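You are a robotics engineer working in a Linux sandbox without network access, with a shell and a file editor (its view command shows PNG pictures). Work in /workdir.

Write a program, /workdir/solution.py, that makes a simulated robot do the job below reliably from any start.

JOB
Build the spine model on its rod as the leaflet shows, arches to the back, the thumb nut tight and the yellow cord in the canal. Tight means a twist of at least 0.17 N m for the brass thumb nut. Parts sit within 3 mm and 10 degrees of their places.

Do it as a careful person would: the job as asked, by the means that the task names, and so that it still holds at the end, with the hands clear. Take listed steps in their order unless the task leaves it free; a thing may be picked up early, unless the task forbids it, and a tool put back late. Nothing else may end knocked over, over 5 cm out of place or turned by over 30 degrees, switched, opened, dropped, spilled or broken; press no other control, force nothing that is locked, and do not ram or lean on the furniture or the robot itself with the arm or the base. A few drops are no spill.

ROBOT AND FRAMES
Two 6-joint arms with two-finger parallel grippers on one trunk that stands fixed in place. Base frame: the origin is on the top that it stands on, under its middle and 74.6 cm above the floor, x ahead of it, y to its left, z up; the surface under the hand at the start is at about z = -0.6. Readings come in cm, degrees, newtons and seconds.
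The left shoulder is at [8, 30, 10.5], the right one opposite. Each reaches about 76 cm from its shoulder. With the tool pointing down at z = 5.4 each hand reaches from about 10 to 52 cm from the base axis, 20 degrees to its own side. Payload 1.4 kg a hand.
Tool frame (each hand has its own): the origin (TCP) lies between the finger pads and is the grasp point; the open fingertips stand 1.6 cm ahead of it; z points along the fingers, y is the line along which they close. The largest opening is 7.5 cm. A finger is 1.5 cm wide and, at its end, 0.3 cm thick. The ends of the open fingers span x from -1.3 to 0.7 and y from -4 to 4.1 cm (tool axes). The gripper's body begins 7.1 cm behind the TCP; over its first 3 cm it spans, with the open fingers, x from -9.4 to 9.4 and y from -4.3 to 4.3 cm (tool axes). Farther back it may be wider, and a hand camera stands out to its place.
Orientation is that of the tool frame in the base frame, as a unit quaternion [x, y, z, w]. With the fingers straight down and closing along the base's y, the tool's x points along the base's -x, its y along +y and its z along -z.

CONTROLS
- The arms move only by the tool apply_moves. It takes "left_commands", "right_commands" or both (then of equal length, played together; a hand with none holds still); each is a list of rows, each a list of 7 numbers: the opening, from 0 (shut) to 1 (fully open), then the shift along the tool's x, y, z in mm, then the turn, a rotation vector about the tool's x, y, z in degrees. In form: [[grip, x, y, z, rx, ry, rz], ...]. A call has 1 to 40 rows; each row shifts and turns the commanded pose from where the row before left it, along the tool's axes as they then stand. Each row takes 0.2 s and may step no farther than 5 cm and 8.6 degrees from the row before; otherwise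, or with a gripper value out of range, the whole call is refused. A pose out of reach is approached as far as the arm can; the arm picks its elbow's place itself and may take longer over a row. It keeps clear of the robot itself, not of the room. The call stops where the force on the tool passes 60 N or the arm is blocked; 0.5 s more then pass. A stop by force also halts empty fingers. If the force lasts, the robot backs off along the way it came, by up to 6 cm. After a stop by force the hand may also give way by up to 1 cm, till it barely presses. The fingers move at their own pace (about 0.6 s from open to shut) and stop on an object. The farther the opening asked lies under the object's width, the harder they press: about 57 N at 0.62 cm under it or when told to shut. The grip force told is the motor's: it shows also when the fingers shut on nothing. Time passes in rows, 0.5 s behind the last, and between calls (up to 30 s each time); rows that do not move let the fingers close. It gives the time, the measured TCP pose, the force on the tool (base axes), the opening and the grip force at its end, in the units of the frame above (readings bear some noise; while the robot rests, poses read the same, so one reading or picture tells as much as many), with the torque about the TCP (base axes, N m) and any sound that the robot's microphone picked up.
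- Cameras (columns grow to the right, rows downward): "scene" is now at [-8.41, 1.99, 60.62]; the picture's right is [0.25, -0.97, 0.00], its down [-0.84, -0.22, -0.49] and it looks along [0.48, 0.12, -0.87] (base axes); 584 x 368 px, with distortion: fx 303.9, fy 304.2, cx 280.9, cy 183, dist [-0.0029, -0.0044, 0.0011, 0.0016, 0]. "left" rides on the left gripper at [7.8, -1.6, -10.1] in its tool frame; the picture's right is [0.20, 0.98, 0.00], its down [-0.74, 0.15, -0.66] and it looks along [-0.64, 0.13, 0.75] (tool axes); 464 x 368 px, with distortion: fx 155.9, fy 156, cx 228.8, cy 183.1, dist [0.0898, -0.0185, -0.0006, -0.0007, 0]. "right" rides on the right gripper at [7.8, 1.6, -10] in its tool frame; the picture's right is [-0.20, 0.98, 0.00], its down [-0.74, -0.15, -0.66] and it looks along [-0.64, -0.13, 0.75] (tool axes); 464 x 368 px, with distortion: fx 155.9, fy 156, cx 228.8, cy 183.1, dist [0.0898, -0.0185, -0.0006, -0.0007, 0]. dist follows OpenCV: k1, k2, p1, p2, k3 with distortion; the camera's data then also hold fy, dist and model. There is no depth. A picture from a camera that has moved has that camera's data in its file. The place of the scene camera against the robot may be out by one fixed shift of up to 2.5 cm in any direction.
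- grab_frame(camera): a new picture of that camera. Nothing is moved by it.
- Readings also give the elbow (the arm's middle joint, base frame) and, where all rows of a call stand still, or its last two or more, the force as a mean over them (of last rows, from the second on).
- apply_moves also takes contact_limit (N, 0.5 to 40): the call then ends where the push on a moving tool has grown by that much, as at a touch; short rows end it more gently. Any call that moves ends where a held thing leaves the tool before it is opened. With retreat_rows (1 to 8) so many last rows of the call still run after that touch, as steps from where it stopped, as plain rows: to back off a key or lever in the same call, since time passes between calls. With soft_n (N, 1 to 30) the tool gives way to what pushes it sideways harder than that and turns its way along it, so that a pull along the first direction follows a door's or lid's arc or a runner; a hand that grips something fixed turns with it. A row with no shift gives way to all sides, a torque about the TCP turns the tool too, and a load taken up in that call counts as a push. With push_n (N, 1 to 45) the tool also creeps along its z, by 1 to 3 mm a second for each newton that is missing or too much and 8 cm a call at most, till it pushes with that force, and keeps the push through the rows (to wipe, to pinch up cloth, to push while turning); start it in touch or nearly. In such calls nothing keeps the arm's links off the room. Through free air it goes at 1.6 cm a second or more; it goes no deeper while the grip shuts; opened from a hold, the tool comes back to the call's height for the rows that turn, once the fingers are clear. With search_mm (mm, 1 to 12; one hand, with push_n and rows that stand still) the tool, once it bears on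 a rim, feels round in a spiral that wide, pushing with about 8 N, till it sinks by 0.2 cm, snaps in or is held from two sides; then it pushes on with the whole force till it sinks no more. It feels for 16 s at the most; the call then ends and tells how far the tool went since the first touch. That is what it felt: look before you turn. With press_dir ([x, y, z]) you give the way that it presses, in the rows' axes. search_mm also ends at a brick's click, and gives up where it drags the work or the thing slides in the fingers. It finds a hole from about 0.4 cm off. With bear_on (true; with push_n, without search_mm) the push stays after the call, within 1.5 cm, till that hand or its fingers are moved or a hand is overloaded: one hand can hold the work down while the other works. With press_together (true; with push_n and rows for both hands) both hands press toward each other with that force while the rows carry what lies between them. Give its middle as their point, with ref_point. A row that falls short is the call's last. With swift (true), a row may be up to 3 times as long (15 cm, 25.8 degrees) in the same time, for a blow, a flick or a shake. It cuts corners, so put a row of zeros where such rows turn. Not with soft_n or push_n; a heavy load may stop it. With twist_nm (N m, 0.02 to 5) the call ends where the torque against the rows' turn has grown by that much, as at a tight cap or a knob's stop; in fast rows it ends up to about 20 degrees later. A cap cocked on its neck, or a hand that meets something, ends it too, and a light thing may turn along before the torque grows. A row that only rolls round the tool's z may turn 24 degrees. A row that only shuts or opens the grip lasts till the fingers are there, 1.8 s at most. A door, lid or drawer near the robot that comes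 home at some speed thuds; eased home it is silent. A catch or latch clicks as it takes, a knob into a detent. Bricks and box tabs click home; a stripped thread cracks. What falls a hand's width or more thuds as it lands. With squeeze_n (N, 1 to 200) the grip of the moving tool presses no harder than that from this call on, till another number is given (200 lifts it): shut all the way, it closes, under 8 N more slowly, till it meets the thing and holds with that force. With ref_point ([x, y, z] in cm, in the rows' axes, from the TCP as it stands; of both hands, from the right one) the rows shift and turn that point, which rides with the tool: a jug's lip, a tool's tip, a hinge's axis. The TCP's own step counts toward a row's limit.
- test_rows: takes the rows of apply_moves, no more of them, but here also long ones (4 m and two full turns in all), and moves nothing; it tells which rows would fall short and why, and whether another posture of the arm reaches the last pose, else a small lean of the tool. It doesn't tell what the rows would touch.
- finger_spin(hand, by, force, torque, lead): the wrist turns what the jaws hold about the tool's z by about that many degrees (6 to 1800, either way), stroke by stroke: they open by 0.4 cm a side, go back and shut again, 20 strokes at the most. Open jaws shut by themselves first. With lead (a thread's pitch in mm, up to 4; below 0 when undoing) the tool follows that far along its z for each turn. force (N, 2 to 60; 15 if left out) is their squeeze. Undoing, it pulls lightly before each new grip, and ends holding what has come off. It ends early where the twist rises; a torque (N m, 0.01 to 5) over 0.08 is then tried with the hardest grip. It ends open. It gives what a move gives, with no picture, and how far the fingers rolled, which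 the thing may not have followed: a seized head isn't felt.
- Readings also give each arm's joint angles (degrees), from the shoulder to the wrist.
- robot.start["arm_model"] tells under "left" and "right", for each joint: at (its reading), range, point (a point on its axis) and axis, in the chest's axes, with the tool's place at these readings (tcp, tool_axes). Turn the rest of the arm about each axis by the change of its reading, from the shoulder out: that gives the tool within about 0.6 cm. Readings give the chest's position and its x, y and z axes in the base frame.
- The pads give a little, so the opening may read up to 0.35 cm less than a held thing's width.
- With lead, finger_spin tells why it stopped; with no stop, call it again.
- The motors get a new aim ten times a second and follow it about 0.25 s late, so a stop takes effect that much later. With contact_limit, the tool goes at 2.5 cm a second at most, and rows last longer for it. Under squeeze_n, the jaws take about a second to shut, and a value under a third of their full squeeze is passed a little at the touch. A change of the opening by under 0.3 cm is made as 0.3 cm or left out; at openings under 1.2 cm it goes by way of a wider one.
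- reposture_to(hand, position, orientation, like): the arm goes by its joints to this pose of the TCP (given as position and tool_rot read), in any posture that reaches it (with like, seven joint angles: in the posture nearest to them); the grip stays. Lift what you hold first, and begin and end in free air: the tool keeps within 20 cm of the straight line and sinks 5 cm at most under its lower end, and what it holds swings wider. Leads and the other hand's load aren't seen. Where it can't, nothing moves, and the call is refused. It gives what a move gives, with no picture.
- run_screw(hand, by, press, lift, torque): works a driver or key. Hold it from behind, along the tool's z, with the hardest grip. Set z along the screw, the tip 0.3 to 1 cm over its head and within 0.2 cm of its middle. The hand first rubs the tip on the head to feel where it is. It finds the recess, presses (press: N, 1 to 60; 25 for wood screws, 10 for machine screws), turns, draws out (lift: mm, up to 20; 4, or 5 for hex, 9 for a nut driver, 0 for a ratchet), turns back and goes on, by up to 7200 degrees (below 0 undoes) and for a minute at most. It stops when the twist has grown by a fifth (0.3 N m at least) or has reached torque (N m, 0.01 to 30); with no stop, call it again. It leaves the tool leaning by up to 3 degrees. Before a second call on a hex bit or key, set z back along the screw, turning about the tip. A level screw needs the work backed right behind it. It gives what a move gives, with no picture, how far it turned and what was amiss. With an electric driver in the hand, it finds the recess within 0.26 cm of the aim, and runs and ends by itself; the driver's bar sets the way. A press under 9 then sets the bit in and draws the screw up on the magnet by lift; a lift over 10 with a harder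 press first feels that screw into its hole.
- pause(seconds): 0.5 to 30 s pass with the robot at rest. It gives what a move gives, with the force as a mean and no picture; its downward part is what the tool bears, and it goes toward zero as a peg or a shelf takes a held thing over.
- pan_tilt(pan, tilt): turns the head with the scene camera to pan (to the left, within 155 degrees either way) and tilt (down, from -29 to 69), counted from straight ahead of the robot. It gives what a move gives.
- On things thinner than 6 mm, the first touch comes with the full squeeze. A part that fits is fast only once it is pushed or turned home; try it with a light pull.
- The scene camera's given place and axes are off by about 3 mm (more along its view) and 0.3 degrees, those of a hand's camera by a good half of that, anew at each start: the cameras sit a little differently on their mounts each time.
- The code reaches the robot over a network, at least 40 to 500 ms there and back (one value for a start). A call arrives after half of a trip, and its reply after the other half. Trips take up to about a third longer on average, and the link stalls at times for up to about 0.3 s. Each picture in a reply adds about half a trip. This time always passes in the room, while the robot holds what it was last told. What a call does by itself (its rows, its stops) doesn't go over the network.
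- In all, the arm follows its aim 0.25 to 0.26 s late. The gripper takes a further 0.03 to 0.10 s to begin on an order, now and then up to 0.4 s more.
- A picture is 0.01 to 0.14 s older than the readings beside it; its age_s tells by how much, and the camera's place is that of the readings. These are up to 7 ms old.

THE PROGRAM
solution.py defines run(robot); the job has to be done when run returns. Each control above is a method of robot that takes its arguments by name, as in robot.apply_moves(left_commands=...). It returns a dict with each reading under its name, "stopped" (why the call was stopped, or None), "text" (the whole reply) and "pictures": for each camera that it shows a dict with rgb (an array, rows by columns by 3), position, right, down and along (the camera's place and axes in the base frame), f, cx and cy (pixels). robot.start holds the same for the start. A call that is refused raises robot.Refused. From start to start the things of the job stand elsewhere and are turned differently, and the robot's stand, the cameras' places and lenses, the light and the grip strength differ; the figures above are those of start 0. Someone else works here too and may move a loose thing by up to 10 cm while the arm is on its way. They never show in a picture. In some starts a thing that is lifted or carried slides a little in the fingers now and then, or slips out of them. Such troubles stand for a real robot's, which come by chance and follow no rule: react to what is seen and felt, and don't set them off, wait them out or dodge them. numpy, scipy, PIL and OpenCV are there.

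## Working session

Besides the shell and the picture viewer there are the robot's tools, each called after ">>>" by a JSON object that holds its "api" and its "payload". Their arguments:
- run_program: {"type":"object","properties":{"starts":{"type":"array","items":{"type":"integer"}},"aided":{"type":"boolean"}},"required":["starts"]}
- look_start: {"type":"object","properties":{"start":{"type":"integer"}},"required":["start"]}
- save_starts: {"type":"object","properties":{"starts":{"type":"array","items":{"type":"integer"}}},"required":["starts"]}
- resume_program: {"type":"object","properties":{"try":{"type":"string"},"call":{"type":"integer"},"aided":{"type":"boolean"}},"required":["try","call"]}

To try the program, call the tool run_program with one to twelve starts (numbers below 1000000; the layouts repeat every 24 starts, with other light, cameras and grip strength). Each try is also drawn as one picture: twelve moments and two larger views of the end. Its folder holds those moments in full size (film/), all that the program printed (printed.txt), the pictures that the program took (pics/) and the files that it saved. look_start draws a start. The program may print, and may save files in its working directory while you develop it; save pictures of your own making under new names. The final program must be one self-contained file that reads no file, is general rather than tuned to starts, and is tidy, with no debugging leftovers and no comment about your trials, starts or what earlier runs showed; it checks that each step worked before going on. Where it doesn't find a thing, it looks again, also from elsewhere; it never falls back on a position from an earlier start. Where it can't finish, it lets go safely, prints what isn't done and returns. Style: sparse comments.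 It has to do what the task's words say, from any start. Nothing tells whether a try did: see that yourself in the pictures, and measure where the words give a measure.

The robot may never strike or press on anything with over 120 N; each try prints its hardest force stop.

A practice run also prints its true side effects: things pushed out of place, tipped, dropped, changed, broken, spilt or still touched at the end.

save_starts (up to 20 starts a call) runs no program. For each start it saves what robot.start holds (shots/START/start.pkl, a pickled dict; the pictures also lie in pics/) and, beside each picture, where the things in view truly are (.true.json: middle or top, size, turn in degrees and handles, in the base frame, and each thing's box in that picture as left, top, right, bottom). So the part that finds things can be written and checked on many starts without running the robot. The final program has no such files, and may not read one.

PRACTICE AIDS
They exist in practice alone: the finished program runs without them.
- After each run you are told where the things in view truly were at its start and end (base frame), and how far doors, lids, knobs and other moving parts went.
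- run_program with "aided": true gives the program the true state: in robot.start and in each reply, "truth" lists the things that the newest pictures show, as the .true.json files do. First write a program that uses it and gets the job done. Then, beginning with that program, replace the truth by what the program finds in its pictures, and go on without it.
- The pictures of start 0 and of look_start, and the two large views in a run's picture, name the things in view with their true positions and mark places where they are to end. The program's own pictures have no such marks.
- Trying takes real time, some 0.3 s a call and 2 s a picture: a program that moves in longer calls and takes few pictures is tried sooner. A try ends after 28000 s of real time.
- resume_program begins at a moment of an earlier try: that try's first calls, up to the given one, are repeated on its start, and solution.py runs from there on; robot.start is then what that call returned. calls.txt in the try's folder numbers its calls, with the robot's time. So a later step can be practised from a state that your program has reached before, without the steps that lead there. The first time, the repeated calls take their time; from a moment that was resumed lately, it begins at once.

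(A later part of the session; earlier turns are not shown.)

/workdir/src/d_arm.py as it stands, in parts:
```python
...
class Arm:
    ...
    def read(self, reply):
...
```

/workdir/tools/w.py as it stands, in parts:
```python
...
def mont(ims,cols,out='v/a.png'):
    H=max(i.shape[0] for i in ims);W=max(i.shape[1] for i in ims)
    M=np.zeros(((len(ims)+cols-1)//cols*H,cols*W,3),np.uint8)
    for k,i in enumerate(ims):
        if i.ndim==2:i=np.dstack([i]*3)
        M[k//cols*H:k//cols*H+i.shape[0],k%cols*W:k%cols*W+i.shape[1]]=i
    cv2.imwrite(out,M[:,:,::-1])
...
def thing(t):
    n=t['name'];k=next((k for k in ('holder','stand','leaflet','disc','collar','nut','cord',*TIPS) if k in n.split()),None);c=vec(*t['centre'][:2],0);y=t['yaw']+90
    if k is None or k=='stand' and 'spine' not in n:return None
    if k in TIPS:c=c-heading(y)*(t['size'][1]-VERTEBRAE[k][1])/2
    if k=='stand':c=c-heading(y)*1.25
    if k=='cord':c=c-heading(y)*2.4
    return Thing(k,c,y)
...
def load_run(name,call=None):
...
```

```bash
cd /workdir && cat src/j_job.py dbg.py mk.sh rs.sh pr.sh; cat tools/w.py tools/sum.py tools/ed.py
```

```text
ORDER = [kind for colour in TIPS for kind in ("disc", colour)] + ["collar", "nut"]
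THREAD_TOP, NUT_TOP, FLANGE_SEAT = 26.3, 27.05, 24.45
# how far behind the rod the cord belongs, and where its flange just clears the nut
CORD_PLACE, FLANGE_CLEAR = 2.8, 2.38
TIGHT, SNUG = 0.17, 0.28


class Builder(Handler):
    """Builds the spine."""

    top, rod_known = SACRUM_TOP, False

    @property
    def stand(self):
        return self.world.all("stand")[0]

    def stack(self):
        return [self.stand] + [t for t in self.world.things if t.p[2] >= SACRUM_TOP]

    def prepare(self):
        views = self.survey()
        self.builder = min(self.arms, key=lambda arm: norm(arm.chain.base - self.stand.p + 12 * heading(self.stand.yaw)))
        views += self.dance(self.other(self.builder), 7) + self.dance(self.builder, 8)
        self.calibrate(views, (4.5, 3))
        self.world.search(views)
        self.find_rod(calibrate=True)

    def find_rod(self, calibrate=False):
        arm, stand = self.builder, self.stand
        side = bearing(stand.p - arm.chain.base) - 35 * arm.chain.mirror
        yaw, tilt, back, z = np.array([(stand.yaw, 25, 10, 15), (stand.yaw, 52, 7, 19), (stand.yaw, 52, 7, 29),
                                       (side, 45, 8, 28), (side, 30, 10, 17)]).T
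        q = arm.chain.joints(stand.p - heading(yaw) * back[:, None] + np.outer(z, UP), attitude(yaw, tilt))
        views = self.tour(arm, q[self.gaps(arm, q, self.world.obstacles()) > 1.5])
        if calibrate:
            self.calibrate(views, (1.5,))
            self.world.review(self.calibration.views, 1.0)
        if self.top < 20:
            piece = max(self.top + 1, 14), BAR_TOP - 0.8
        elif self.top < THREAD_TOP:
            piece = max(self.top, BAR_TOP) + 0.2, ROD_TOP - 0.2, 0.25
        else:
            piece = *self.world.all("collar")[0].p[2] + np.array([0.15, 0.8]), SHAPES["collar"].radius
        if len(views) > 1:
            stand.p = rod_place(views, stand.p, stand.yaw, *piece)
        self.rod_known = True

    def check_stand(self):
        view = self.scene()
        found = locate(view, self.world.mask(view, self.stand), self.stand, 11, 32)
        if found.score > 0.65 and (norm(found.p - self.stand.p) > 1.2 or abs(found.yaw - self.stand.yaw) > 5):
            for thing in self.stack():
                thing.p[:2], thing.yaw = found.p[:2], found.yaw
            raise Trouble("the stand has moved")

    def upright(self, z):
        """The tool's axes with the held part at height z; low down, the gripper leans clear of the rod."""
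        return attitude(self.stand.yaw, np.interp(z, (15, 21), (55, self.held.grip.tilt)))

    def probe(self, point, rot, offset, tolerance, depth):
        """Let a point of the tool down onto this place; give how far it sinks in."""
        arm = self.builder
        arm.hover(point + 0.4 * UP, rot, offset, tolerance)
        arm.shift((point[2] - depth - arm.carried(offset)[2]) * UP, step=0.3)
        return point[2] - arm.carried(offset)[2]

    def thread(self):
        """Feel for the pin with the held part's hole, always at the likeliest place that is left."""
        arm, held = self.builder, self.held
        catch, count = (0.1, 26) if held.thing.kind in ("collar", "nut") else (0.2, 12)
        rot = self.upright(ROD_TOP)
        self.travel(arm, arm.chain.joints(self.stand.p + (ROD_TOP + 2.5) * UP - rot @ held.offset, rot))
        self.rod_known = False
        self.check_stand()
        steps = np.arange(-48, 49) * catch / 6
        spots = vec(steps, steps[:, None], 0)
        chance = (1 + (steps[:, None] / (0.2 + catch)) ** 2) ** -3 / (1 + (steps / (0.1 + catch)) ** 2)
        spots = spots @ turn(2, -self.stand.yaw) + self.stand.p - 0.05 * heading(bearing(self.stand.p - arm.chain.base))
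        for _ in range(count):
            spot = spots.reshape(-1, 3)[ndimage.gaussian_filter(chance, 3).argmax()]
            if 0.3 < self.probe(spot + ROD_TOP * UP, rot, held.offset, 0.06 + catch / 4, 0.9) < 0.7:
                arm.shift(-0.6 * UP, step=0.3)
            if arm.carried(held.offset)[2] < ROD_TOP - 0.7:
                self.rod_known = True
                return
            chance *= 1 - 0.92 * np.exp(-(norm((spots - arm.carried(held.offset))[..., :2]) / catch / 1.1) ** 4)
            arm.shift(1.5 * UP)
        raise Trouble(f"the {held.thing.kind} does not find the rod")

    def slide(self, seat):
        """Guide the held part down the rod in stages; give the height at which it came to rest."""
        arm, offset = self.builder, self.held.offset
        p, rot = arm.target()
        point = p + rot @ offset
        z = arm.carried(offset)[2]
        lag = point[2] - z
        while z > seat:
            z = max(seat, z - (3 if z > BAR_TOP else 6))
            rot = self.upright(z)
            arm.line(vec(*point[:2], z + lag) - rot @ offset, rot, step=0.9)
            if arm.carried(offset)[2] > z + 0.9:
                raise Trouble(f"the {self.held.thing.kind} sticks on the rod")
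        return arm.carried(offset)[2]

    def mount(self, kind):
        if not self.rod_known:
            self.find_rod()
        self.fetch(kind)
        self.thread()
        self.slide(THREAD_TOP - 0.3 if kind == "nut" else self.top - 0.15)
        self.release(self.stand.p + self.top * UP, self.stand.yaw)
        self.top += SHAPES[kind].height
        self.builder.shift(UP - 5 * heading(self.stand.yaw))

    def wind(self, grip, yaw, **options):
        """Turn the hand about the rod to this heading."""
        now = bearing(self.builder.target()[1][:, 2])
        yaws = np.linspace(now, yaw, int(abs(now - yaw) / 7.7) + 2)[1:]
        self.builder.follow(grip.joints(self.world.all("nut")[0].p, yaws), **options)

    def grasp_nut(self, grip):
        self.builder.jaws(0, squeeze_n=200)
        if abs(self.builder.opening - grip.width) > 0.6:
            raise Trouble("the fingers missed the nut")

    def twist(self):
        """The torque about the rod that the hand bears at rest."""
        arm = self.builder
        arm.read(self.robot.pause(seconds=0.5))
        lever = (arm.pose()[0] - self.stand.p) / 100
        return (arm.reply[arm.side + "_wrist_torque"] + np.cross(lever, arm.reply[arm.side + "_ft_force"]))[2]

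    def stroke(self, grip, first, last, limit):
        """Spin the nut on through one long stroke; tell whether it resisted."""
        arm, resisted = self.builder, False
        self.wind(grip, first)
        self.grasp_nut(grip)
        try:
            self.wind(grip, last, twist_nm=limit)
        except Trouble as trouble:
            resisted = "torque" in str(trouble)
            if not resisted:
                raise
        arm.jaws(grip.opening)
        arm.sync()
        return resisted

    def snug(self, grip, yaw):
        """Turn the nut in small steps, pressing the stand down by it; give the twist beyond the joints' friction."""
        arm, nut = self.builder, self.world.all("nut")[0]
        self.wind(grip, yaw + 31)
        self.wind(grip, yaw + 24)
        friction, felt = self.twist(), [0]
        self.grasp_nut(grip)
        for step in range(24, -29, -4):
            arm.bear(grip.joints(nut.p, yaw + step), nut.p, -10 * UP, -np.clip(felt[-1], 0, SNUG) * UP)
            felt.append(self.twist() - friction)
            if np.mean(felt[-2:]) > SNUG:
                break
        arm.send([arm.q])
        arm.jaws(grip.opening)
        arm.sync()
        return np.convolve(felt, [0.5, 0.5]).max()

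    def tighten(self):
        """Spin the nut down clockwise until it resists, then draw it tight."""
        arm, nut = self.builder, self.world.all("nut")[0]
        grip = Grip(arm, "nut", 0, 55, floor=0.25)
        yaw = bearing(nut.p - arm.chain.base)
        yaws = yaw + 7.6 * np.arange(7, -8, -1)
        path = grip.joints(nut.p, yaws)
        yaws = yaws[(arm.chain.room(path) > 4) & (self.gaps(arm, path, self.world.obstacles(*self.stack())) > 0.3)]
        arm.grip = grip.opening / Arm.SPAN
        self.travel(arm, grip.joints(nut.p + UP - 4 * heading(yaw), yaw))
        arm.line(*grip.pose(nut.p, yaw))
        twists = [0]
        for _ in range(45):
            if self.stroke(grip, yaws[0], yaws[-1], min(0.17 + 0.03 * len(twists), 0.35)):
                twists.append(self.snug(grip, yaw))
            if twists[-1] > SNUG or min(twists[-3:]) > TIGHT:
                break
        else:
            raise Trouble("the nut does not get tight")
        arm.line(*grip.pose(nut.p + UP - 4 * heading(yaw), yaw))

    def gauge(self, rot, flange):
        """Feel how far behind the rod the cord's flange slips past the nut."""
        arm, back = self.builder, heading(self.stand.yaw)
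        near, far, aim = 1.0, 4.2, FLANGE_CLEAR + 0.1
        for _ in range(8):
            passed = self.probe(self.stand.p + aim * back + (NUT_TOP + 0.15) * UP, rot, flange, 0.1, 0.6) > 0.35
            at = (arm.carried(flange) - self.stand.p) @ back
            near, far = (near, min(far, at)) if passed else (max(near, at), far)
            arm.shift(1.3 * UP)
            if far - near < 0.2:
                return (near + far) / 2
            aim += np.clip((near + far) / 2 - at, -0.25, 0.25)
        raise Trouble("the cord's flange does not find the nut's edge")

    def lay_cord(self):
        self.check_stand()
        self.find_rod()
        self.fetch("cord")
        arm, held, stand, back = self.builder, self.held, self.stand, heading(self.stand.yaw)
        seat = stand.p + CORD_PLACE * back + FLANGE_SEAT * UP
        flange, along = held.offset + held.axes @ (1.2 * UP), held.axes @ turn(1, CORD_SLOPE)[:, 0]
        rot = attitude(stand.yaw, np.degrees(np.arctan2(along[0], along[2])))

        def check(height):
            if arm.carried(flange)[2] > seat[2] + height + 0.6:
                raise Trouble("the cord sticks in the canal")

        self.travel(arm, arm.chain.joints(seat + 10 * UP - rot @ flange, rot))
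        arm.hover(seat + 8 * UP - 0.2 * back, rot, flange, 0.12)
        for height in (5.5, 3.8):
            arm.shift((seat[2] + height - arm.carried(flange)[2]) * UP, step=0.6)
            check(height)
        flange = flange + (FLANGE_CLEAR - self.gauge(rot, flange)) * back @ rot
        arm.hover(seat + 1.7 * UP, rot, flange, 0.07)
        check(1.7)
        self.release(seat, stand.yaw, 0.9)
        arm.shift(3 * UP, step=0.8)

    def withdraw(self, arm):
        """Move a hand clear of the rod and the table."""
        arm.sync()
        p, rot = arm.pose()
        at_rod = norm((p - self.stand.p)[:2]) < 4.5 and p[2] > SACRUM_TOP
        if at_rod and self.held:
            arm.shift(max(ROD_TOP + 1.5 - (self.held.balls()[:, :3] @ rot[2]).min() - p[2], 0) * UP, step=0.9)
        elif at_rod:
            arm.shift(UP - 5 * unit(rot[:, 2] * [1, 1, 0]))
        elif p[2] < 6:
            arm.rise(7 - p[2])

    def recover(self):
        """Get the hands clear after a step went wrong, and set down what they still hold."""
        if self.held and self.held.grip.arm.opening < self.held.grip.width / 2:
            self.held = None
        for arm in self.arms:
            if abs(arm.q - PARK).max() > 3:
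                self.failed.append((arm, arm.q))
                if not self.held:
                    arm.jaws(arm.opening + 1.2)
                self.withdraw(arm)
        if self.held:
            self.put_aside()

    def rest(self):
        for arm in self.arms:
            self.park(arm)

    def attempt(self, step, *arguments):
        for left in range(5, -1, -1):
            try:
                if left < 5:
                    self.recover()
                return step(*arguments)
            except (Trouble, self.robot.Refused) as trouble:
                if not left:
                    raise Trouble(trouble)
                print(f"Trying again: {trouble}")


def run(robot):
    job = Builder(robot)
    steps = [(f"mounting the {kind}", job.mount, kind) for kind in ORDER]
    steps += [("tightening the nut", job.tighten), ("laying the cord", job.lay_cord)]
    try:
        job.prepare()
        while steps:
            job.attempt(*steps[0][1:])
            del steps[0]
        print("The model is built.")
    except Trouble as trouble:
        print(f"Stopped because {trouble}. Not done: {', '.join(step[0] for step in steps)}.")
    if job.builder:
        try:
            if steps:
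                job.recover()
            job.rest()
        except Trouble as trouble:
            print(f"The hands are not parked: {trouble}.")


import pickle,time,traceback
np.set_printoptions(suppress=True,precision=2,linewidth=220)
PICS=[];TRUTH=[];MOV=[];NOW=[0];JOB=[]
def say(*a):print(f'{NOW[0]:.0f}',*[round(float(x),2) if isinstance(x,(float,np.floating)) else x for x in a],flush=True)
class Spy:
    def __init__(s,r):s.r=r;s.start=r.start;s.Refused=r.Refused;s.n=0;TRUTH.append((0,r.start.get('truth') or []))
    def __getattr__(s,k):
        def call(**kw):
            s.n+=1;d=getattr(s.r,k)(**kw);NOW[0]=d.get('clock',NOW[0])
            if d.get('truth') and k=='grab_frame':TRUTH.append((NOW[0],d['truth']))
            if k!='grab_frame':
                MOV.append((s.n,k,kw,{a:b for a,b in d.items() if a not in('pictures','text','truth')}))
                extra=[l for l in d['text'].split('\n') if l and not l.startswith(('clock','left_','right_','chest','head','left joints','right joints'))]
                if extra and k=='apply_moves' or d['stopped']:say('  !!',s.n,d['stopped'],extra)
            return d
        return call
_view=View.__init__
def _v(s,picture,owner,q=None,play=0.0,opening=0.0):
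    _view(s,picture,owner,q,play,opening);j=JOB[0];s.index=len(PICS)
    PICS.append(dict(pic=dict(picture,rgb=cv2.imencode('.png',picture['rgb'])[1]),side='scene' if q is None else 'left' if owner.mirror>0 else 'right',q=q,play=play,opening=opening,t=NOW[0],qs=[a.q for a in j.arms],cal=owner.cal.copy()))
View.__init__=_v
def true(kind,p):
    c=[t for t in TRUTH[-1][1] if kind in t['name'].split() and 'holder' not in t['name']]
    if c:t=min(c,key=lambda t:norm(t['centre']-p));return np.array(t['centre']),t['yaw'],t.get('tilt')
def save(j):pickle.dump(dict(cals=[o.cal for o in j.calibration.owners],things=[vars(t) for t in j.world.things],middle=j.world.middle,yaw=j.world.yaw,top=j.top,mids=[a.middle for a in j.arms],builder=j.builder and j.builder.side,n=j.robot.n),open(f'S{j.robot.n}.pkl','wb'))
def hook(cls,name,after=None,before=None):
    f=getattr(cls,name)
    def g(s,*a,**k):
        if before:before(s,*a)
        r=f(s,*a,**k)
        if after:after(s,r,*a)
        return r
    setattr(cls,name,g)
def things(s):return ' '.join(f'{t.kind[:3]}({t.p[0]:.0f},{t.p[1]:.0f}){t.score:.2f}' for t in s.world.things)+f' missing {s.world.missing()}'
hook(Rig,'__init__',lambda s,r,*a:JOB.append(s))
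hook(Rig,'survey',lambda s,r:say('survey',things(s)))
hook(Rig,'calibrate',lambda s,r,*a:say('cal',r*156,len(s.calibration.pairs),len(s.calibration.marks),*[a.middle[1] for a in s.arms]))
hook(Rig,'explore',lambda s,r:say('explored',things(s)),lambda s:say('explore',s.world.missing()))
hook(Builder,'prepare',lambda s,r:say('prepared',s.builder.side,s.stand.p,s.stand.yaw,things(s)))
hook(Handler,'inspect',lambda s,r,t,g,a:say(' look',len(PICS)-1,t.kind,r,t.p[:2],(t.p-s._p)[:2],t.yaw,t.score,true(t.kind,t.p)),lambda s,t,*a:setattr(s,'_p',t.p))
hook(Handler,'pick',lambda s,r,t,g:say(' pick',t.kind,g.arm.side,g.twist,g.tilt,'open',g.arm.opening,'off',s.held.offset-g.pose(t.p,t.yaw)[1].T@(t.p-g.pose(t.p,t.yaw)[0])))
hook(Handler,'put',lambda s,r,p,y:say(' put',p[:2],y))
hook(Arm,'hover',lambda s,r,p,rot,off,tol:say('  hover',s.robot.n-s._n,'at',(s.carried(off)-JOB[0].stand.p)@turn(2,JOB[0].stand.yaw),'err',p-s.carried(off),'bias',s.bias),lambda s,*a:setattr(s,'_n',s.robot.n))
hook(Builder,'slide',lambda s,r,z:say('  seat',(s.builder.carried(s.held.offset)-s.stand.p)@turn(2,s.stand.yaw),s.top,s.builder.reply[s.builder.side+'_ft_force']))
for _n in('mount','tighten','lay_cord'):hook(Builder,_n,None,lambda s,*a,n=_n:(say('==',n,*a,'call',s.robot.n),save(s)))
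_run=run
def main(robot):_run(robot)
def run(robot):
    try:main(Spy(robot))
    except Exception:print(traceback.format_exc())
    say('end',time.process_time())
    pickle.dump(dict(pics=PICS,truth=TRUTH,mov=MOV,start={k:v for k,v in robot.start.items() if k!='pictures'}),open('D.pkl','wb'));print(' '*3000)

_loc=locate
def locate(v,m,g,*a):
    r=_loc(v,m,g,*a)
    if a==(11,32):say('  stand',(r.p-g.p)[:2],r.yaw-g.yaw,r.score)
    return r
hook(Builder,'find_rod',lambda s,r:say('rod',s.stand.p,s.stand.p-s._p),lambda s:setattr(s,'_p',s.stand.p.copy()))
hook(Builder,'snug',lambda s,r,*a:say('snug',r))
hook(Builder,'probe',lambda s,r,p,rot,off,*a:say('  probe',r,(p-s.stand.p)@turn(2,s.stand.yaw),(s.builder.carried(off)-s.stand.p)@turn(2,s.stand.yaw)))
hook(Builder,'gauge',lambda s,r,*a:say('gauge',r))
def after(s,r,*a):
    s.builder.view()
    if not a:say('final',*[(t['name'][:9],t['centre'],t['yaw'],t.get('tilt')) for t in TRUTH[-1][1] if any(n in t['name'] for n in('cord model','nut','purple'))])
hook(Builder,'mount',after);hook(Builder,'lay_cord',after)
#!/bin/sh
cd /workdir; cat src/[a-w]_*.py "$@" > solution.py; python3 -c "import ast;ast.parse(open('solution.py').read())"
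#!/bin/sh
# rs.sh RUN STATECALL script.py : solution.py that starts from a saved state; script defines go(j)
cd /workdir; python3 - "$@" > /tmp/rs.py <<'P'
import sys,glob,base64
d=sorted(glob.glob(f'/workdir/runs/*{sys.argv[1]}'))[-1]
print('import base64\nS=pickle.loads(base64.b64decode(%r))'%base64.b64encode(open(f'{d}/S{sys.argv[2]}.pkl','rb').read()))
print('''def main(robot):
    j=Builder(robot);j.calibration.adopt(np.concatenate(S['cals']))
    W=j.world=World.__new__(World);W.middle,W.yaw,W.refuted,W.things=S['middle'],S['yaw'],[],[]
    for t in S['things']:x=Thing('disc',[0,0,0]);x.__dict__.update(t);W.things.append(x)
    j.top=S['top'];j.builder=j.arms[S['builder']=='right']
    for a,m in zip(j.arms,S.get('mids',[])):a.middle=m
    for a in j.arms:a.sync();a.grip=min(a.opening/7.5,1)
    go(j)''')
P
./mk.sh dbg.py /tmp/rs.py $3
#!/bin/sh
# pr.sh start [width]: printed text of the newest run of that start
cd /workdir; d=$(ls -d runs/*_start$1 | tail -1); grep -v '^ *$' $d/printed.txt | grep -v '^ *[~^]*$' | sed 's/array//g;s/\[ */[/g;s/ *\]/]/g;s/ *,/,/g' | tr -s ' ' | cut -c1-${2:-170}
import sys,pickle,json,glob,os,time
for _f in sorted(glob.glob('/workdir/src/[a-w]_*.py')):exec(compile(open(_f).read(),_f,'exec'))
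np.set_printoptions(suppress=True,precision=2,linewidth=170)
def mont(ims,cols,out='v/a.png'):
    H=max(i.shape[0] for i in ims);W=max(i.shape[1] for i in ims)
    M=np.zeros(((len(ims)+cols-1)//cols*H,cols*W,3),np.uint8)
    for k,i in enumerate(ims):
        if i.ndim==2:i=np.dstack([i]*3)
        M[k//cols*H:k//cols*H+i.shape[0],k%cols*W:k%cols*W+i.shape[1]]=i
    cv2.imwrite(out,M[:,:,::-1])
def warp(cam,P,img=None):
    uv=cam.project(P).astype(np.float32);return cv2.remap(cam.rgb if img is None else img,uv[...,0],uv[...,1],cv2.INTER_CUBIC)
def ld(f):return pickle.load(open(f,'rb'))
def thing(t):
    n=t['name'];k=next((k for k in ('holder','stand','leaflet','disc','collar','nut','cord',*TIPS) if k in n.split()),None);c=vec(*t['centre'][:2],0);y=t['yaw']+90
    if k is None or k=='stand' and 'spine' not in n:return None
    if k in TIPS:c=c-heading(y)*(t['size'][1]-VERTEBRAE[k][1])/2
    if k=='stand':c=c-heading(y)*1.25
    if k=='cord':c=c-heading(y)*2.4
    return Thing(k,c,y)
def draw(v,things,s=2,col=(255,0,255),im=None):
    im=cv2.resize(v.rgb,None,fx=s,fy=s,interpolation=cv2.INTER_CUBIC) if im is None else im
    for t in things:
        for pts,l in t.shape.solids:
            uv=(v.project(pts@turn(2,t.yaw).T+t.p)+.5)*s-.5;cv2.polylines(im,[cv2.convexHull((uv*16).astype(np.int32))],True,col,1,cv2.LINE_AA,4)
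    return im
def crop(v,t,size=300,others=()):
    uv=v.project(t.shape.points@turn(2,t.yaw).T+t.p);c=(uv.min(0)+uv.max(0))/2;s=min(size/(np.ptp(uv,axis=0).max()*1.15+6),8)
    im=cv2.getRectSubPix(draw(v,[t,*others],s),(size,size),tuple(map(float,(c+.5)*s)));cv2.putText(im,'%s %.2f'%(t.kind,t.score),(2,12),0,.45,(255,255,0));return im
def load_run(name,call=None):
    d=sorted(glob.glob(f'/workdir/runs/*{name}'))[-1];D=ld(d+'/D.pkl')
    ch={s:Chain(D['start'],s) for s in('left','right')};ch['scene']=Head()
    Ss=sorted(glob.glob(d+'/S*.pkl'),key=lambda f:int(os.path.basename(f)[1:-4]));S=ld(d+f'/S{call}.pkl' if call else Ss[0]) if Ss else None
    if S:
        for k,c in zip(('left','right','scene'),S['cals']):ch[k].cal=c
    V=[]
    for p in D['pics']:
        v=View(dict(p['pic'],rgb=cv2.imdecode(p['pic']['rgb'],1)),ch[p['side']],p['q'],p['play'],p['opening']);v.t=p['t'];v.side=p['side']
        balls=np.vstack([np.c_[Body(ch[s],7.5).centres(q),Body(ch[s],7.5).radii] for s,q in zip(('left','right'),p['qs']) if s!=p['side']])
        v.robot=frame_blocks(ch['left'],12.0),balls*[1,1,1,1.25];V.append(v)
    W=World.__new__(World)
    if S:
        W.middle,W.yaw,W.refuted,W.things=S['middle'],S['yaw'],[],[]
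        for t in S['things']:x=Thing.__new__(Thing);x.__dict__.update(t);W.things.append(x)
    return D,V,W,ch
import sys,glob,re,numpy as np,ast
for n in sys.argv[1:]:
    d=sorted(glob.glob(f'/workdir/runs/*_start{n}'))[-1];out=[];pr=0
    for l in open(d+'/printed.txt'):
        w=l.split()
        if len(w)<2:continue
        if w[1]=='probe':pr+=1;continue
        if w[1] in('==','gauge') and pr:out.append(f'p{pr}');pr=0
        if w[1]=='==':out.append('|'+(w[3] if w[2]=='mount' else w[2])[:3])
        elif w[1]=='put':out.append('put')
        elif w[1]=='look' and w[4]=='False':out.append(f'LOOK{w[2]}@{w[0]}')
        elif w[1]=='explore':out.append('EXPL'+''.join(w[2:])+'@'+w[0])
        elif w[1] in('snug','gauge'):out.append(w[1]+w[2])
        elif w[1]=='!!' and 'torque grew' not in l:out.append('\n   '+' '.join(w)[:150]+'\n  ')
        elif not w[0].isdigit():out.append('\n   '+l.strip()[:130]+'\n  ')
        elif w[1]=='final':
            T={k[:2]:(np.array(c),y,t) for k,c,y,t in map(ast.literal_eval,re.findall(r"\(.*?\)",l))}
            if 'sp' in T and 'pu' in T:
                a=np.radians(T['pu'][1]+90);e=T['sp'][0]-T['pu'][0];out.append('cord(%.2f,%.2f,%.2f)%d'%(e[0]*np.cos(a)+e[1]*np.sin(a)+.05,e[1]*np.cos(a)-e[0]*np.sin(a),e[2]+1.65,T['sp'][2]))
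        elif w[1]=='end':out.append('end@'+w[0])
    print(n,' '.join(out))
def sub(p,*pairs):
    s=open(p).read()
    for a,b in zip(pairs[::2],pairs[1::2]):
        assert s.count(a)==1,(p,a,s.count(a));s=s.replace(a,b)
    open(p,'w').write(s)
def cut(p,a,b,new):
    s=open(p).read();i=s.index(a);j=s.index(b,i) if b else len(s);open(p,'w').write(s[:i]+new+s[j:])
```

```bash
cd /workdir && ./pr.sh 58 260 | head -90; ls runs/036_start58 | head -30
```

```text
19 survey sta(35,16)0.88 lea(14,15)0.88 hol(39,-25)0.82 blu(37,52)0.80 yel(28,59)0.77 cor(48,1)0.71 dis(45,-7)0.96 dis(32,-11)0.95 dis(18,-14)0.95 dis(39,-0)0.94 dis(52,8)0.93 nut(48,-20)0.93 col(18,-24)0.88 missing ['vertebra', 'disc']
75 cal 0.14 519 27 0.02 0.06
75 cal 0.14 519 33 0.01 0.06
75 rod [33.35 14.71 0.] [-0.48 -0.03 0.]
75 prepared left [33.35 14.71 0.] -8.65 sta(33,15)0.90 lea(14,15)0.88 hol(37,-25)0.82 blu(36,50)0.83 yel(27,57)0.81 cor(46,0)0.66 dis(44,-7)0.87 dis(31,-11)0.94 dis(17,-14)0.96 dis(38,-1)0.92 dis(52,8)0.93 nut(46,-20)0.81 col(17,-24)0.85 gre(45,29)0.79 red(29,
75 == mount disc call 41
75 explore ['vertebra']
155 explored sta(33,15)0.90 lea(14,15)0.88 hol(37,-25)0.82 blu(36,50)0.83 yel(27,57)0.81 cor(46,0)0.66 dis(44,-7)0.87 dis(31,-11)0.94 dis(17,-14)0.96 dis(38,-1)0.92 dis(52,8)0.93 nut(46,-20)0.81 col(17,-24)0.85 gre(45,29)0.79 pur(29,37)0.89 dis(51,7)0.78 red(6
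169 look 29 disc True [37.59 -0.58] [-0.02 0.06] -51.08 0.95 (([37.5, -0.6, 0.2]), 38.0, 0)
178 pick disc right 90 0 open 3.04 off [-0.06 0. -0.15]
185 put [31. 0.] 315.0
197 look 30 disc True [30.76 -0.61] [-0.32 -0.4] 314.35 0.96 (([31., -0.3, 0.2]), 44.0, 0)
205 pick disc left 90 0 open 3.0 off [0.08 0. 0.48]
216 put [27.5 45.5] 15.0
227 look 31 disc False [50.59 7.16] [-0.16 0.15] 82.98 0.94 (([50.5, 7.1, 0.2]), -8.0, 0)
230 look 32 disc True [50.6 7.19] [0.01 0.03] 83.58 0.92 (([50.5, 7.1, 0.2]), -8.0, 0)
239 pick disc right 120 38 open 3.0 off [-0.02 0. -0.23]
247 put [31. 0.] 315.0
258 look 33 disc False [31.09 0.83] [-0.04 0.78] 339.75 0.92 (([31.3, 1.2, 0.2]), 77.0, 0)
270 look 34 disc True [31.36 1.11] [0.26 0.27] 347.95 0.94 (([31.3, 1.2, 0.2]), 77.0, 0)
278 pick disc right 90 0 open 3.04 off [-0.11 0. -0.19]
286 put [31. 0.] 315.0
298 look 35 disc True [30.79 -0.29] [-0.25 -0.37] 315.12 0.96 (([31., 0., 0.2]), 44.0, 0)
306 pick disc left 90 0 open 3.04 off [-0.13 0. 0.47]
316 put [38. 42.] 0.0
332 look 37 disc False [52.18 7.56] [0. 0.] -98.33 0.93 (([43.5, -7.4, 0.2]), -108.0, 0)
332 explore ['disc']
367 explored sta(33,15)0.90 lea(14,15)0.88 hol(37,-25)0.82 blu(36,50)0.83 yel(27,57)0.81 cor(46,0)0.66 dis(44,-7)0.87 dis(31,-11)0.94 dis(17,-14)0.96 nut(46,-20)0.81 col(17,-24)0.85 gre(45,29)0.79 pur(29,37)0.89 red(64,11)0.75 ora(57,12)0.71 dis(28,45)0.96 dis
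379 look 43 disc True [30.95 -11.23] [-0.07 -0.04] -22.77 0.96 (([30.8, -11.2, 0.2]), 67.0, 0)
388 pick disc right 90 0 open 3.04 off [0. 0. -0.03]
397 put [34.5 -3.5] 270.0
408 look 44 disc False [33.82 -4.98] [-0.59 -1.4] 271.82 0.85 (([34.3, -3.6, 0.2]), -1.0, 0)
Trying again: the disc does not come to hand
410 == mount disc call 181
421 look 45 disc False [34.42 -3.58] [0.6 1.4] 269.52 0.92 (([34.3, -3.6, 0.2]), -1.0, 0)
433 look 46 disc False [33.99 -4.98] [-0.43 -1.4] 273.22 0.87 (([34.3, -3.6, 0.2]), -1.0, 0)
444 look 47 disc False [34.43 -3.51] [0.44 1.47] 269.05 0.92 (([34.3, -3.6, 0.2]), -1.0, 0)
456 look 48 disc False [33.97 -4.92] [-0.46 -1.41] 272.45 0.87 (([34.3, -3.6, 0.2]), -1.0, 0)
467 look 49 disc False [34.42 -3.53] [0.46 1.38] 269.64 0.92 (([34.3, -3.6, 0.2]), -1.0, 0)
478 look 50 disc False [33.95 -4.97] [-0.48 -1.43] 273.0 0.88 (([34.3, -3.6, 0.2]), -1.0, 0)
490 look 51 disc False [34.43 -3.56] [0.49 1.41] 269.25 0.92 (([34.3, -3.6, 0.2]), -1.0, 0)
501 look 52 disc False [33.94 -4.93] [-0.5 -1.37] 271.97 0.87 (([34.3, -3.6, 0.2]), -1.0, 0)
512 look 53 disc False [34.43 -3.54] [0.5 1.39] 269.71 0.92 (([34.3, -3.6, 0.2]), -1.0, 0)
524 look 54 disc False [33.97 -4.96] [-0.47 -1.42] 273.04 0.87 (([34.3, -3.6, 0.2]), -1.0, 0)
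Trying again: the disc does not come to hand
526 == mount disc call 223
537 look 55 disc False [34.4 -3.52] [0.44 1.44] 269.75 0.93 (([34.3, -3.6, 0.2]), -1.0, 0)
550 look 56 disc True [33.75 -4.1] [-0.66 -0.58] 269.1 0.96 (([34.3, -3.6, 0.2]), -1.0, 0)
561 pick disc left 0 25 open 4.29 off [0.31 -0. 0.44]
571 put [52. 42.] 15.0
581 look 57 disc True [43.77 -7.39] [0.09 -0.07] -18.82 0.94 (([43.5, -7.4, 0.2]), -108.0, 0)
590 pick disc right 0 25 open 4.29 off [-0.02 0. -0.07]
599 put [31. 0.] 45.0
611 look 58 disc True [30.32 -0.72] [-0.79 -0.72] 44.1 0.94 (([31., -0.1, 0.2]), -45.0, 0)
620 pick disc left 0 25 open 4.29 off [0.27 0. 0.37]
630 put [45. 49.] 15.0
635 look 59 disc True [38.01 41.58] [-0.02 -0.33] -2.01 0.95 (([37.9, 41.8, 0.2]), 89.0, 0)
646 pick disc left 0 50 open 4.29 off [-0.01 0. -0.09]
651 stand [7.33 -4.13] 23.62 0.13
653 hover 1 at [-0.12 0.07 27.62] err [0.06 -0.06 0.08] bias [0.05 -0.05 0.06]
655 probe 0.09 [-0.05 0.02 27.3] [0.22 0.08 27.21]
658 hover 1 at [-0.06 0.08 27.71] err [-0.07 -0.06 -0.01] bias [-0. -0.1 0.05]
660 probe 0.35 [-0.11 0.02 27.3] [0.24 0.08 26.95]
670 seat [-0. 0.02 5.98] 5.6 [-6.1, 0.2, 8.6]
674 == mount red call 292
Trying again: no way to take the red
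678 == mount red call 294
678 explore ['vertebra']
737 explored sta(33,15)0.90 lea(14,15)0.88 hol(37,-25)0.82 blu(36,50)0.83 yel(27,57)0.81 cor(46,0)0.66 dis(17,-14)0.96 nut(46,-20)0.81 col(17,-24)0.85 gre(45,29)0.79 pur(29,37)0.89 red(57,12)0.71 dis(28,45)0.96 dis(15,27)0.82 dis(52,42)0.96 dis(45,49)0.94 dis(
Trying again: no way to take the red
741 == mount red call 318
741 explore ['vertebra']
794 explored sta(33,15)0.90 lea(14,15)0.88 hol(37,-25)0.82 blu(36,50)0.83 yel(27,57)0.81 cor(46,0)0.66 dis(17,-14)0.96 nut(46,-20)0.81 col(17,-24)0.85 gre(45,29)0.79 pur(29,37)0.89 dis(28,45)0.96 dis(15,27)0.82 dis(52,42)0.96 dis(45,49)0.94 dis(33,15)0.95 ora(
Trying again: no way to take the red
799 == mount red call 339
799 explore ['vertebra']
870 explored sta(33,15)0.90 lea(14,15)0.88 hol(37,-25)0.82 blu(36,50)0.83 yel(27,57)0.81 cor(46,0)0.66 dis(17,-14)0.96 nut(46,-20)0.81 col(17,-24)0.85 gre(45,29)0.79 pur(29,37)0.89 dis(28,45)0.96 dis(15,27)0.82 dis(52,42)0.96 dis(45,49)0.94 dis(33,15)0.95 ora(
Trying again: no way to take the red
882 == mount red call 368
882 explore ['vertebra']
922 explored sta(33,15)0.90 lea(14,15)0.88 hol(37,-25)0.82 blu(36,50)0.83 yel(27,57)0.81 cor(46,0)0.66 dis(17,-14)0.96 nut(46,-20)0.81 col(17,-24)0.85 gre(45,29)0.79 pur(29,37)0.89 dis(28,45)0.96 dis(15,27)0.82 dis(52,42)0.96 dis(45,49)0.94 dis(33,15)0.95 ora(
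933 look 97 red False [53.12 53.62] [0. 0.] -17.58 0.77 (([31.6, 36.5, 1.1]), -102.0, 0)
933 explore ['vertebra']
1018 explored sta(33,15)0.90 lea(14,15)0.88 hol(37,-25)0.82 blu(36,50)0.83 yel(27,57)0.81 cor(46,0)0.66 dis(17,-14)0.96 nut(46,-20)0.81 col(17,-24)0.85 gre(45,29)0.79 pur(29,37)0.89 dis(28,45)0.96 dis(15,27)0.82 dis(52,42)0.96 dis(45,49)0.94 dis(33,15)0.95 ora
Trying again: no way to take the red
1029 == mount red call 417
1029 explore ['vertebra']
1098 explored sta(33,15)0.90 lea(14,15)0.88 hol(37,-25)0.82 blu(36,50)0.83 yel(27,57)0.81 cor(46,0)0.66 dis(17,-14)0.96 nut(46,-20)0.81 col(17,-24)0.85 gre(45,29)0.79 pur(29,37)0.89 dis(28,45)0.96 dis(15,27)0.82 dis(52,42)0.96 dis(45,49)0.94 dis(33,15)0.95 ora
1117 look 119 red False [50.65 13.44] [0. 0.] 35.39 0.75 (([31.6, 36.5, 1.1]), -102.0, 0)
1117 explore ['vertebra']
D.pkl
S181.pkl
S223.pkl
S292.pkl
S294.pkl
S318.pkl
S339.pkl
S368.pkl
S41.pkl
S417.pkl
calls.txt
film
film.png
pics
printed.txt
solution.py
```

```bash
cd /workdir && cat tools/plot.py | head -30; python3 tools/plot.py 10 4; ls -t v | head -3
```

```text
import sys;sys.path.insert(0,'tools')
from w import *
def plot(things,mid,yaw,ch,s=2.6,name=''):
    im=np.zeros((int(92*s),int(170*s),3),np.uint8);P=vec(82-np.arange(im.shape[0])[:,None]/s,85-np.arange(im.shape[1])/s,0)
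    im[(abs((P-mid)@turn(2,yaw))[...,:2]<[40,60]).all(-1)]=(30,60,40)
    im[block_distance(P,frame_blocks(ch))<0]=90
    for t in things:im[block_distance(P,t.blocks())<0.1]=TIPS.get(t.kind,t.shape.colours[1] if t.kind!='collar' else (255,0,255))
    cv2.putText(im,str(name),(2,16),0,.6,(255,255,0));return im
if __name__=='__main__':
    L=ld('v/layouts.pkl');ch=Chain(ld('shots/0/start.pkl'),'left')
    mont([plot([Thing(*t) for t in L[n][2]],L[n][0],L[n][1],ch,name=n) for n in map(int,sys.argv[1:])],3)
a.png
layouts.pkl
b.png
```

```bash
cd /workdir && cat > /tmp/a.py <<'E'
exec(open('tools/w.py').read())
D,V,W,ch=load_run('036_start58',41)
print([(t.kind,t.p[:2].round(1),round(t.yaw),round(t.score,2)) for t in W.things])
T={}
for tt,l in D['truth'][:25]:
    for t in l:T.setdefault(t['name']+str(np.round(t['centre'][:2],-0)//3),t)
for t in T.values():
    x=thing(t)
    if x:print(x.kind,x.p[:2].round(1),x.yaw,t.get('tilt'))
print([(i,v.side[0],round(v.t)) for i,v in enumerate(V[:40])])
im=cv2.imread('v/a.png')[:,:,::-1]
mont([cv2.resize(V[i].rgb,None,fx=1.5,fy=1.5) for i in (0,1,2)]+[im[:,:876]],2)
E
python3 /tmp/a.py
```

```text
[('stand', array([33.3, 14.7]), -9, np.float64(0.9)), ('leaflet', array([14.2, 14.6]), -34, np.float64(0.88)), ('holder', array([ 37.3, -25. ]), -8, np.float64(0.82)), ('blue', array([35.6, 50.4]), 67, np.float64(0.83)), ('yellow', array([27.1, 56.9]), 157, np.float64(0.81)), ('cord', array([46. ,  0.5]), -74, np.float64(0.66)), ('disc', array([43.7, -7.3]), -17, np.float64(0.87)), ('disc', array([ 31. , -11.2]), -22, np.float64(0.94)), ('disc', array([ 17.1, -13.7]), 70, np.float64(0.96)), ('disc', array([37.6, -0.6]), -50, np.float64(0.92)), ('disc', array([52.2,  7.6]), -98, np.float64(0.93)), ('nut', array([ 46.4, -20.2]), -32, np.float64(0.81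)), ('collar', array([ 17.2, -24.1]), -32, np.float64(0.85)), ('green', array([45.1, 28.7]), -184, np.float64(0.79)), ('red', array([29.1, 36.9]), -13, np.float64(0.89)), ('disc', array([50.8,  7. ]), 70, np.float64(0.78))]
disc [37.5 -0.6] 128.0 0
red [29.  37.1] -12.0 0
disc [50.5  7.1] 82.0 0
orange [15.3 10.5] -81.0 0
disc [ 16.9 -13.8] 73.0 0
yellow [26.9 57.1] 158.0 0
disc [ 30.8 -11.2] 157.0 0
green [45.2 29.1] 176.0 0
disc [14.9 27.6] -36.0 0
blue [35.3 50.6] 68.0 0
disc [43.5 -7.4] -18.0 0
purple [20.5 36. ] 165.0 0
collar [ 17.  -24.2] 59.0 0
cord [45.6  0.3] -73.0 82
nut [ 46.1 -20.3] 18.0 0
holder [ 36.9 -25. ] -9.0 0
leaflet [64.1 34.5] -9.0 0
stand [33.4 15. ] -9.0 0
[(0, 's', 14), (1, 's', 16), (2, 's', 19), (3, 'r', 29), (4, 'r', 32), (5, 'r', 36), (6, 'r', 39), (7, 'r', 42), (8, 'r', 46), (9, 'r', 48), (10, 'l', 57), (11, 'l', 59), (12, 'l', 61), (13, 'l', 64), (14, 'l', 67), (15, 'l', 69), (16, 'l', 73), (17, 'l', 75), (18, 's', 100), (19, 'l', 105), (20, 'l', 109), (21, 'r', 119), (22, 'l', 129), (23, 'r', 139), (24, 'r', 143), (25, 'r', 146), (26, 'r', 150), (27, 'r', 152), (28, 'r', 155), (29, 'r', 169), (30, 'l', 197), (31, 'r', 227), (32, 'r', 230), (33, 'l', 258), (34, 'r', 270), (35, 'l', 298), (36, 'r', 328), (37, 'r', 332), (38, 's', 337), (39, 'l', 341)]
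```

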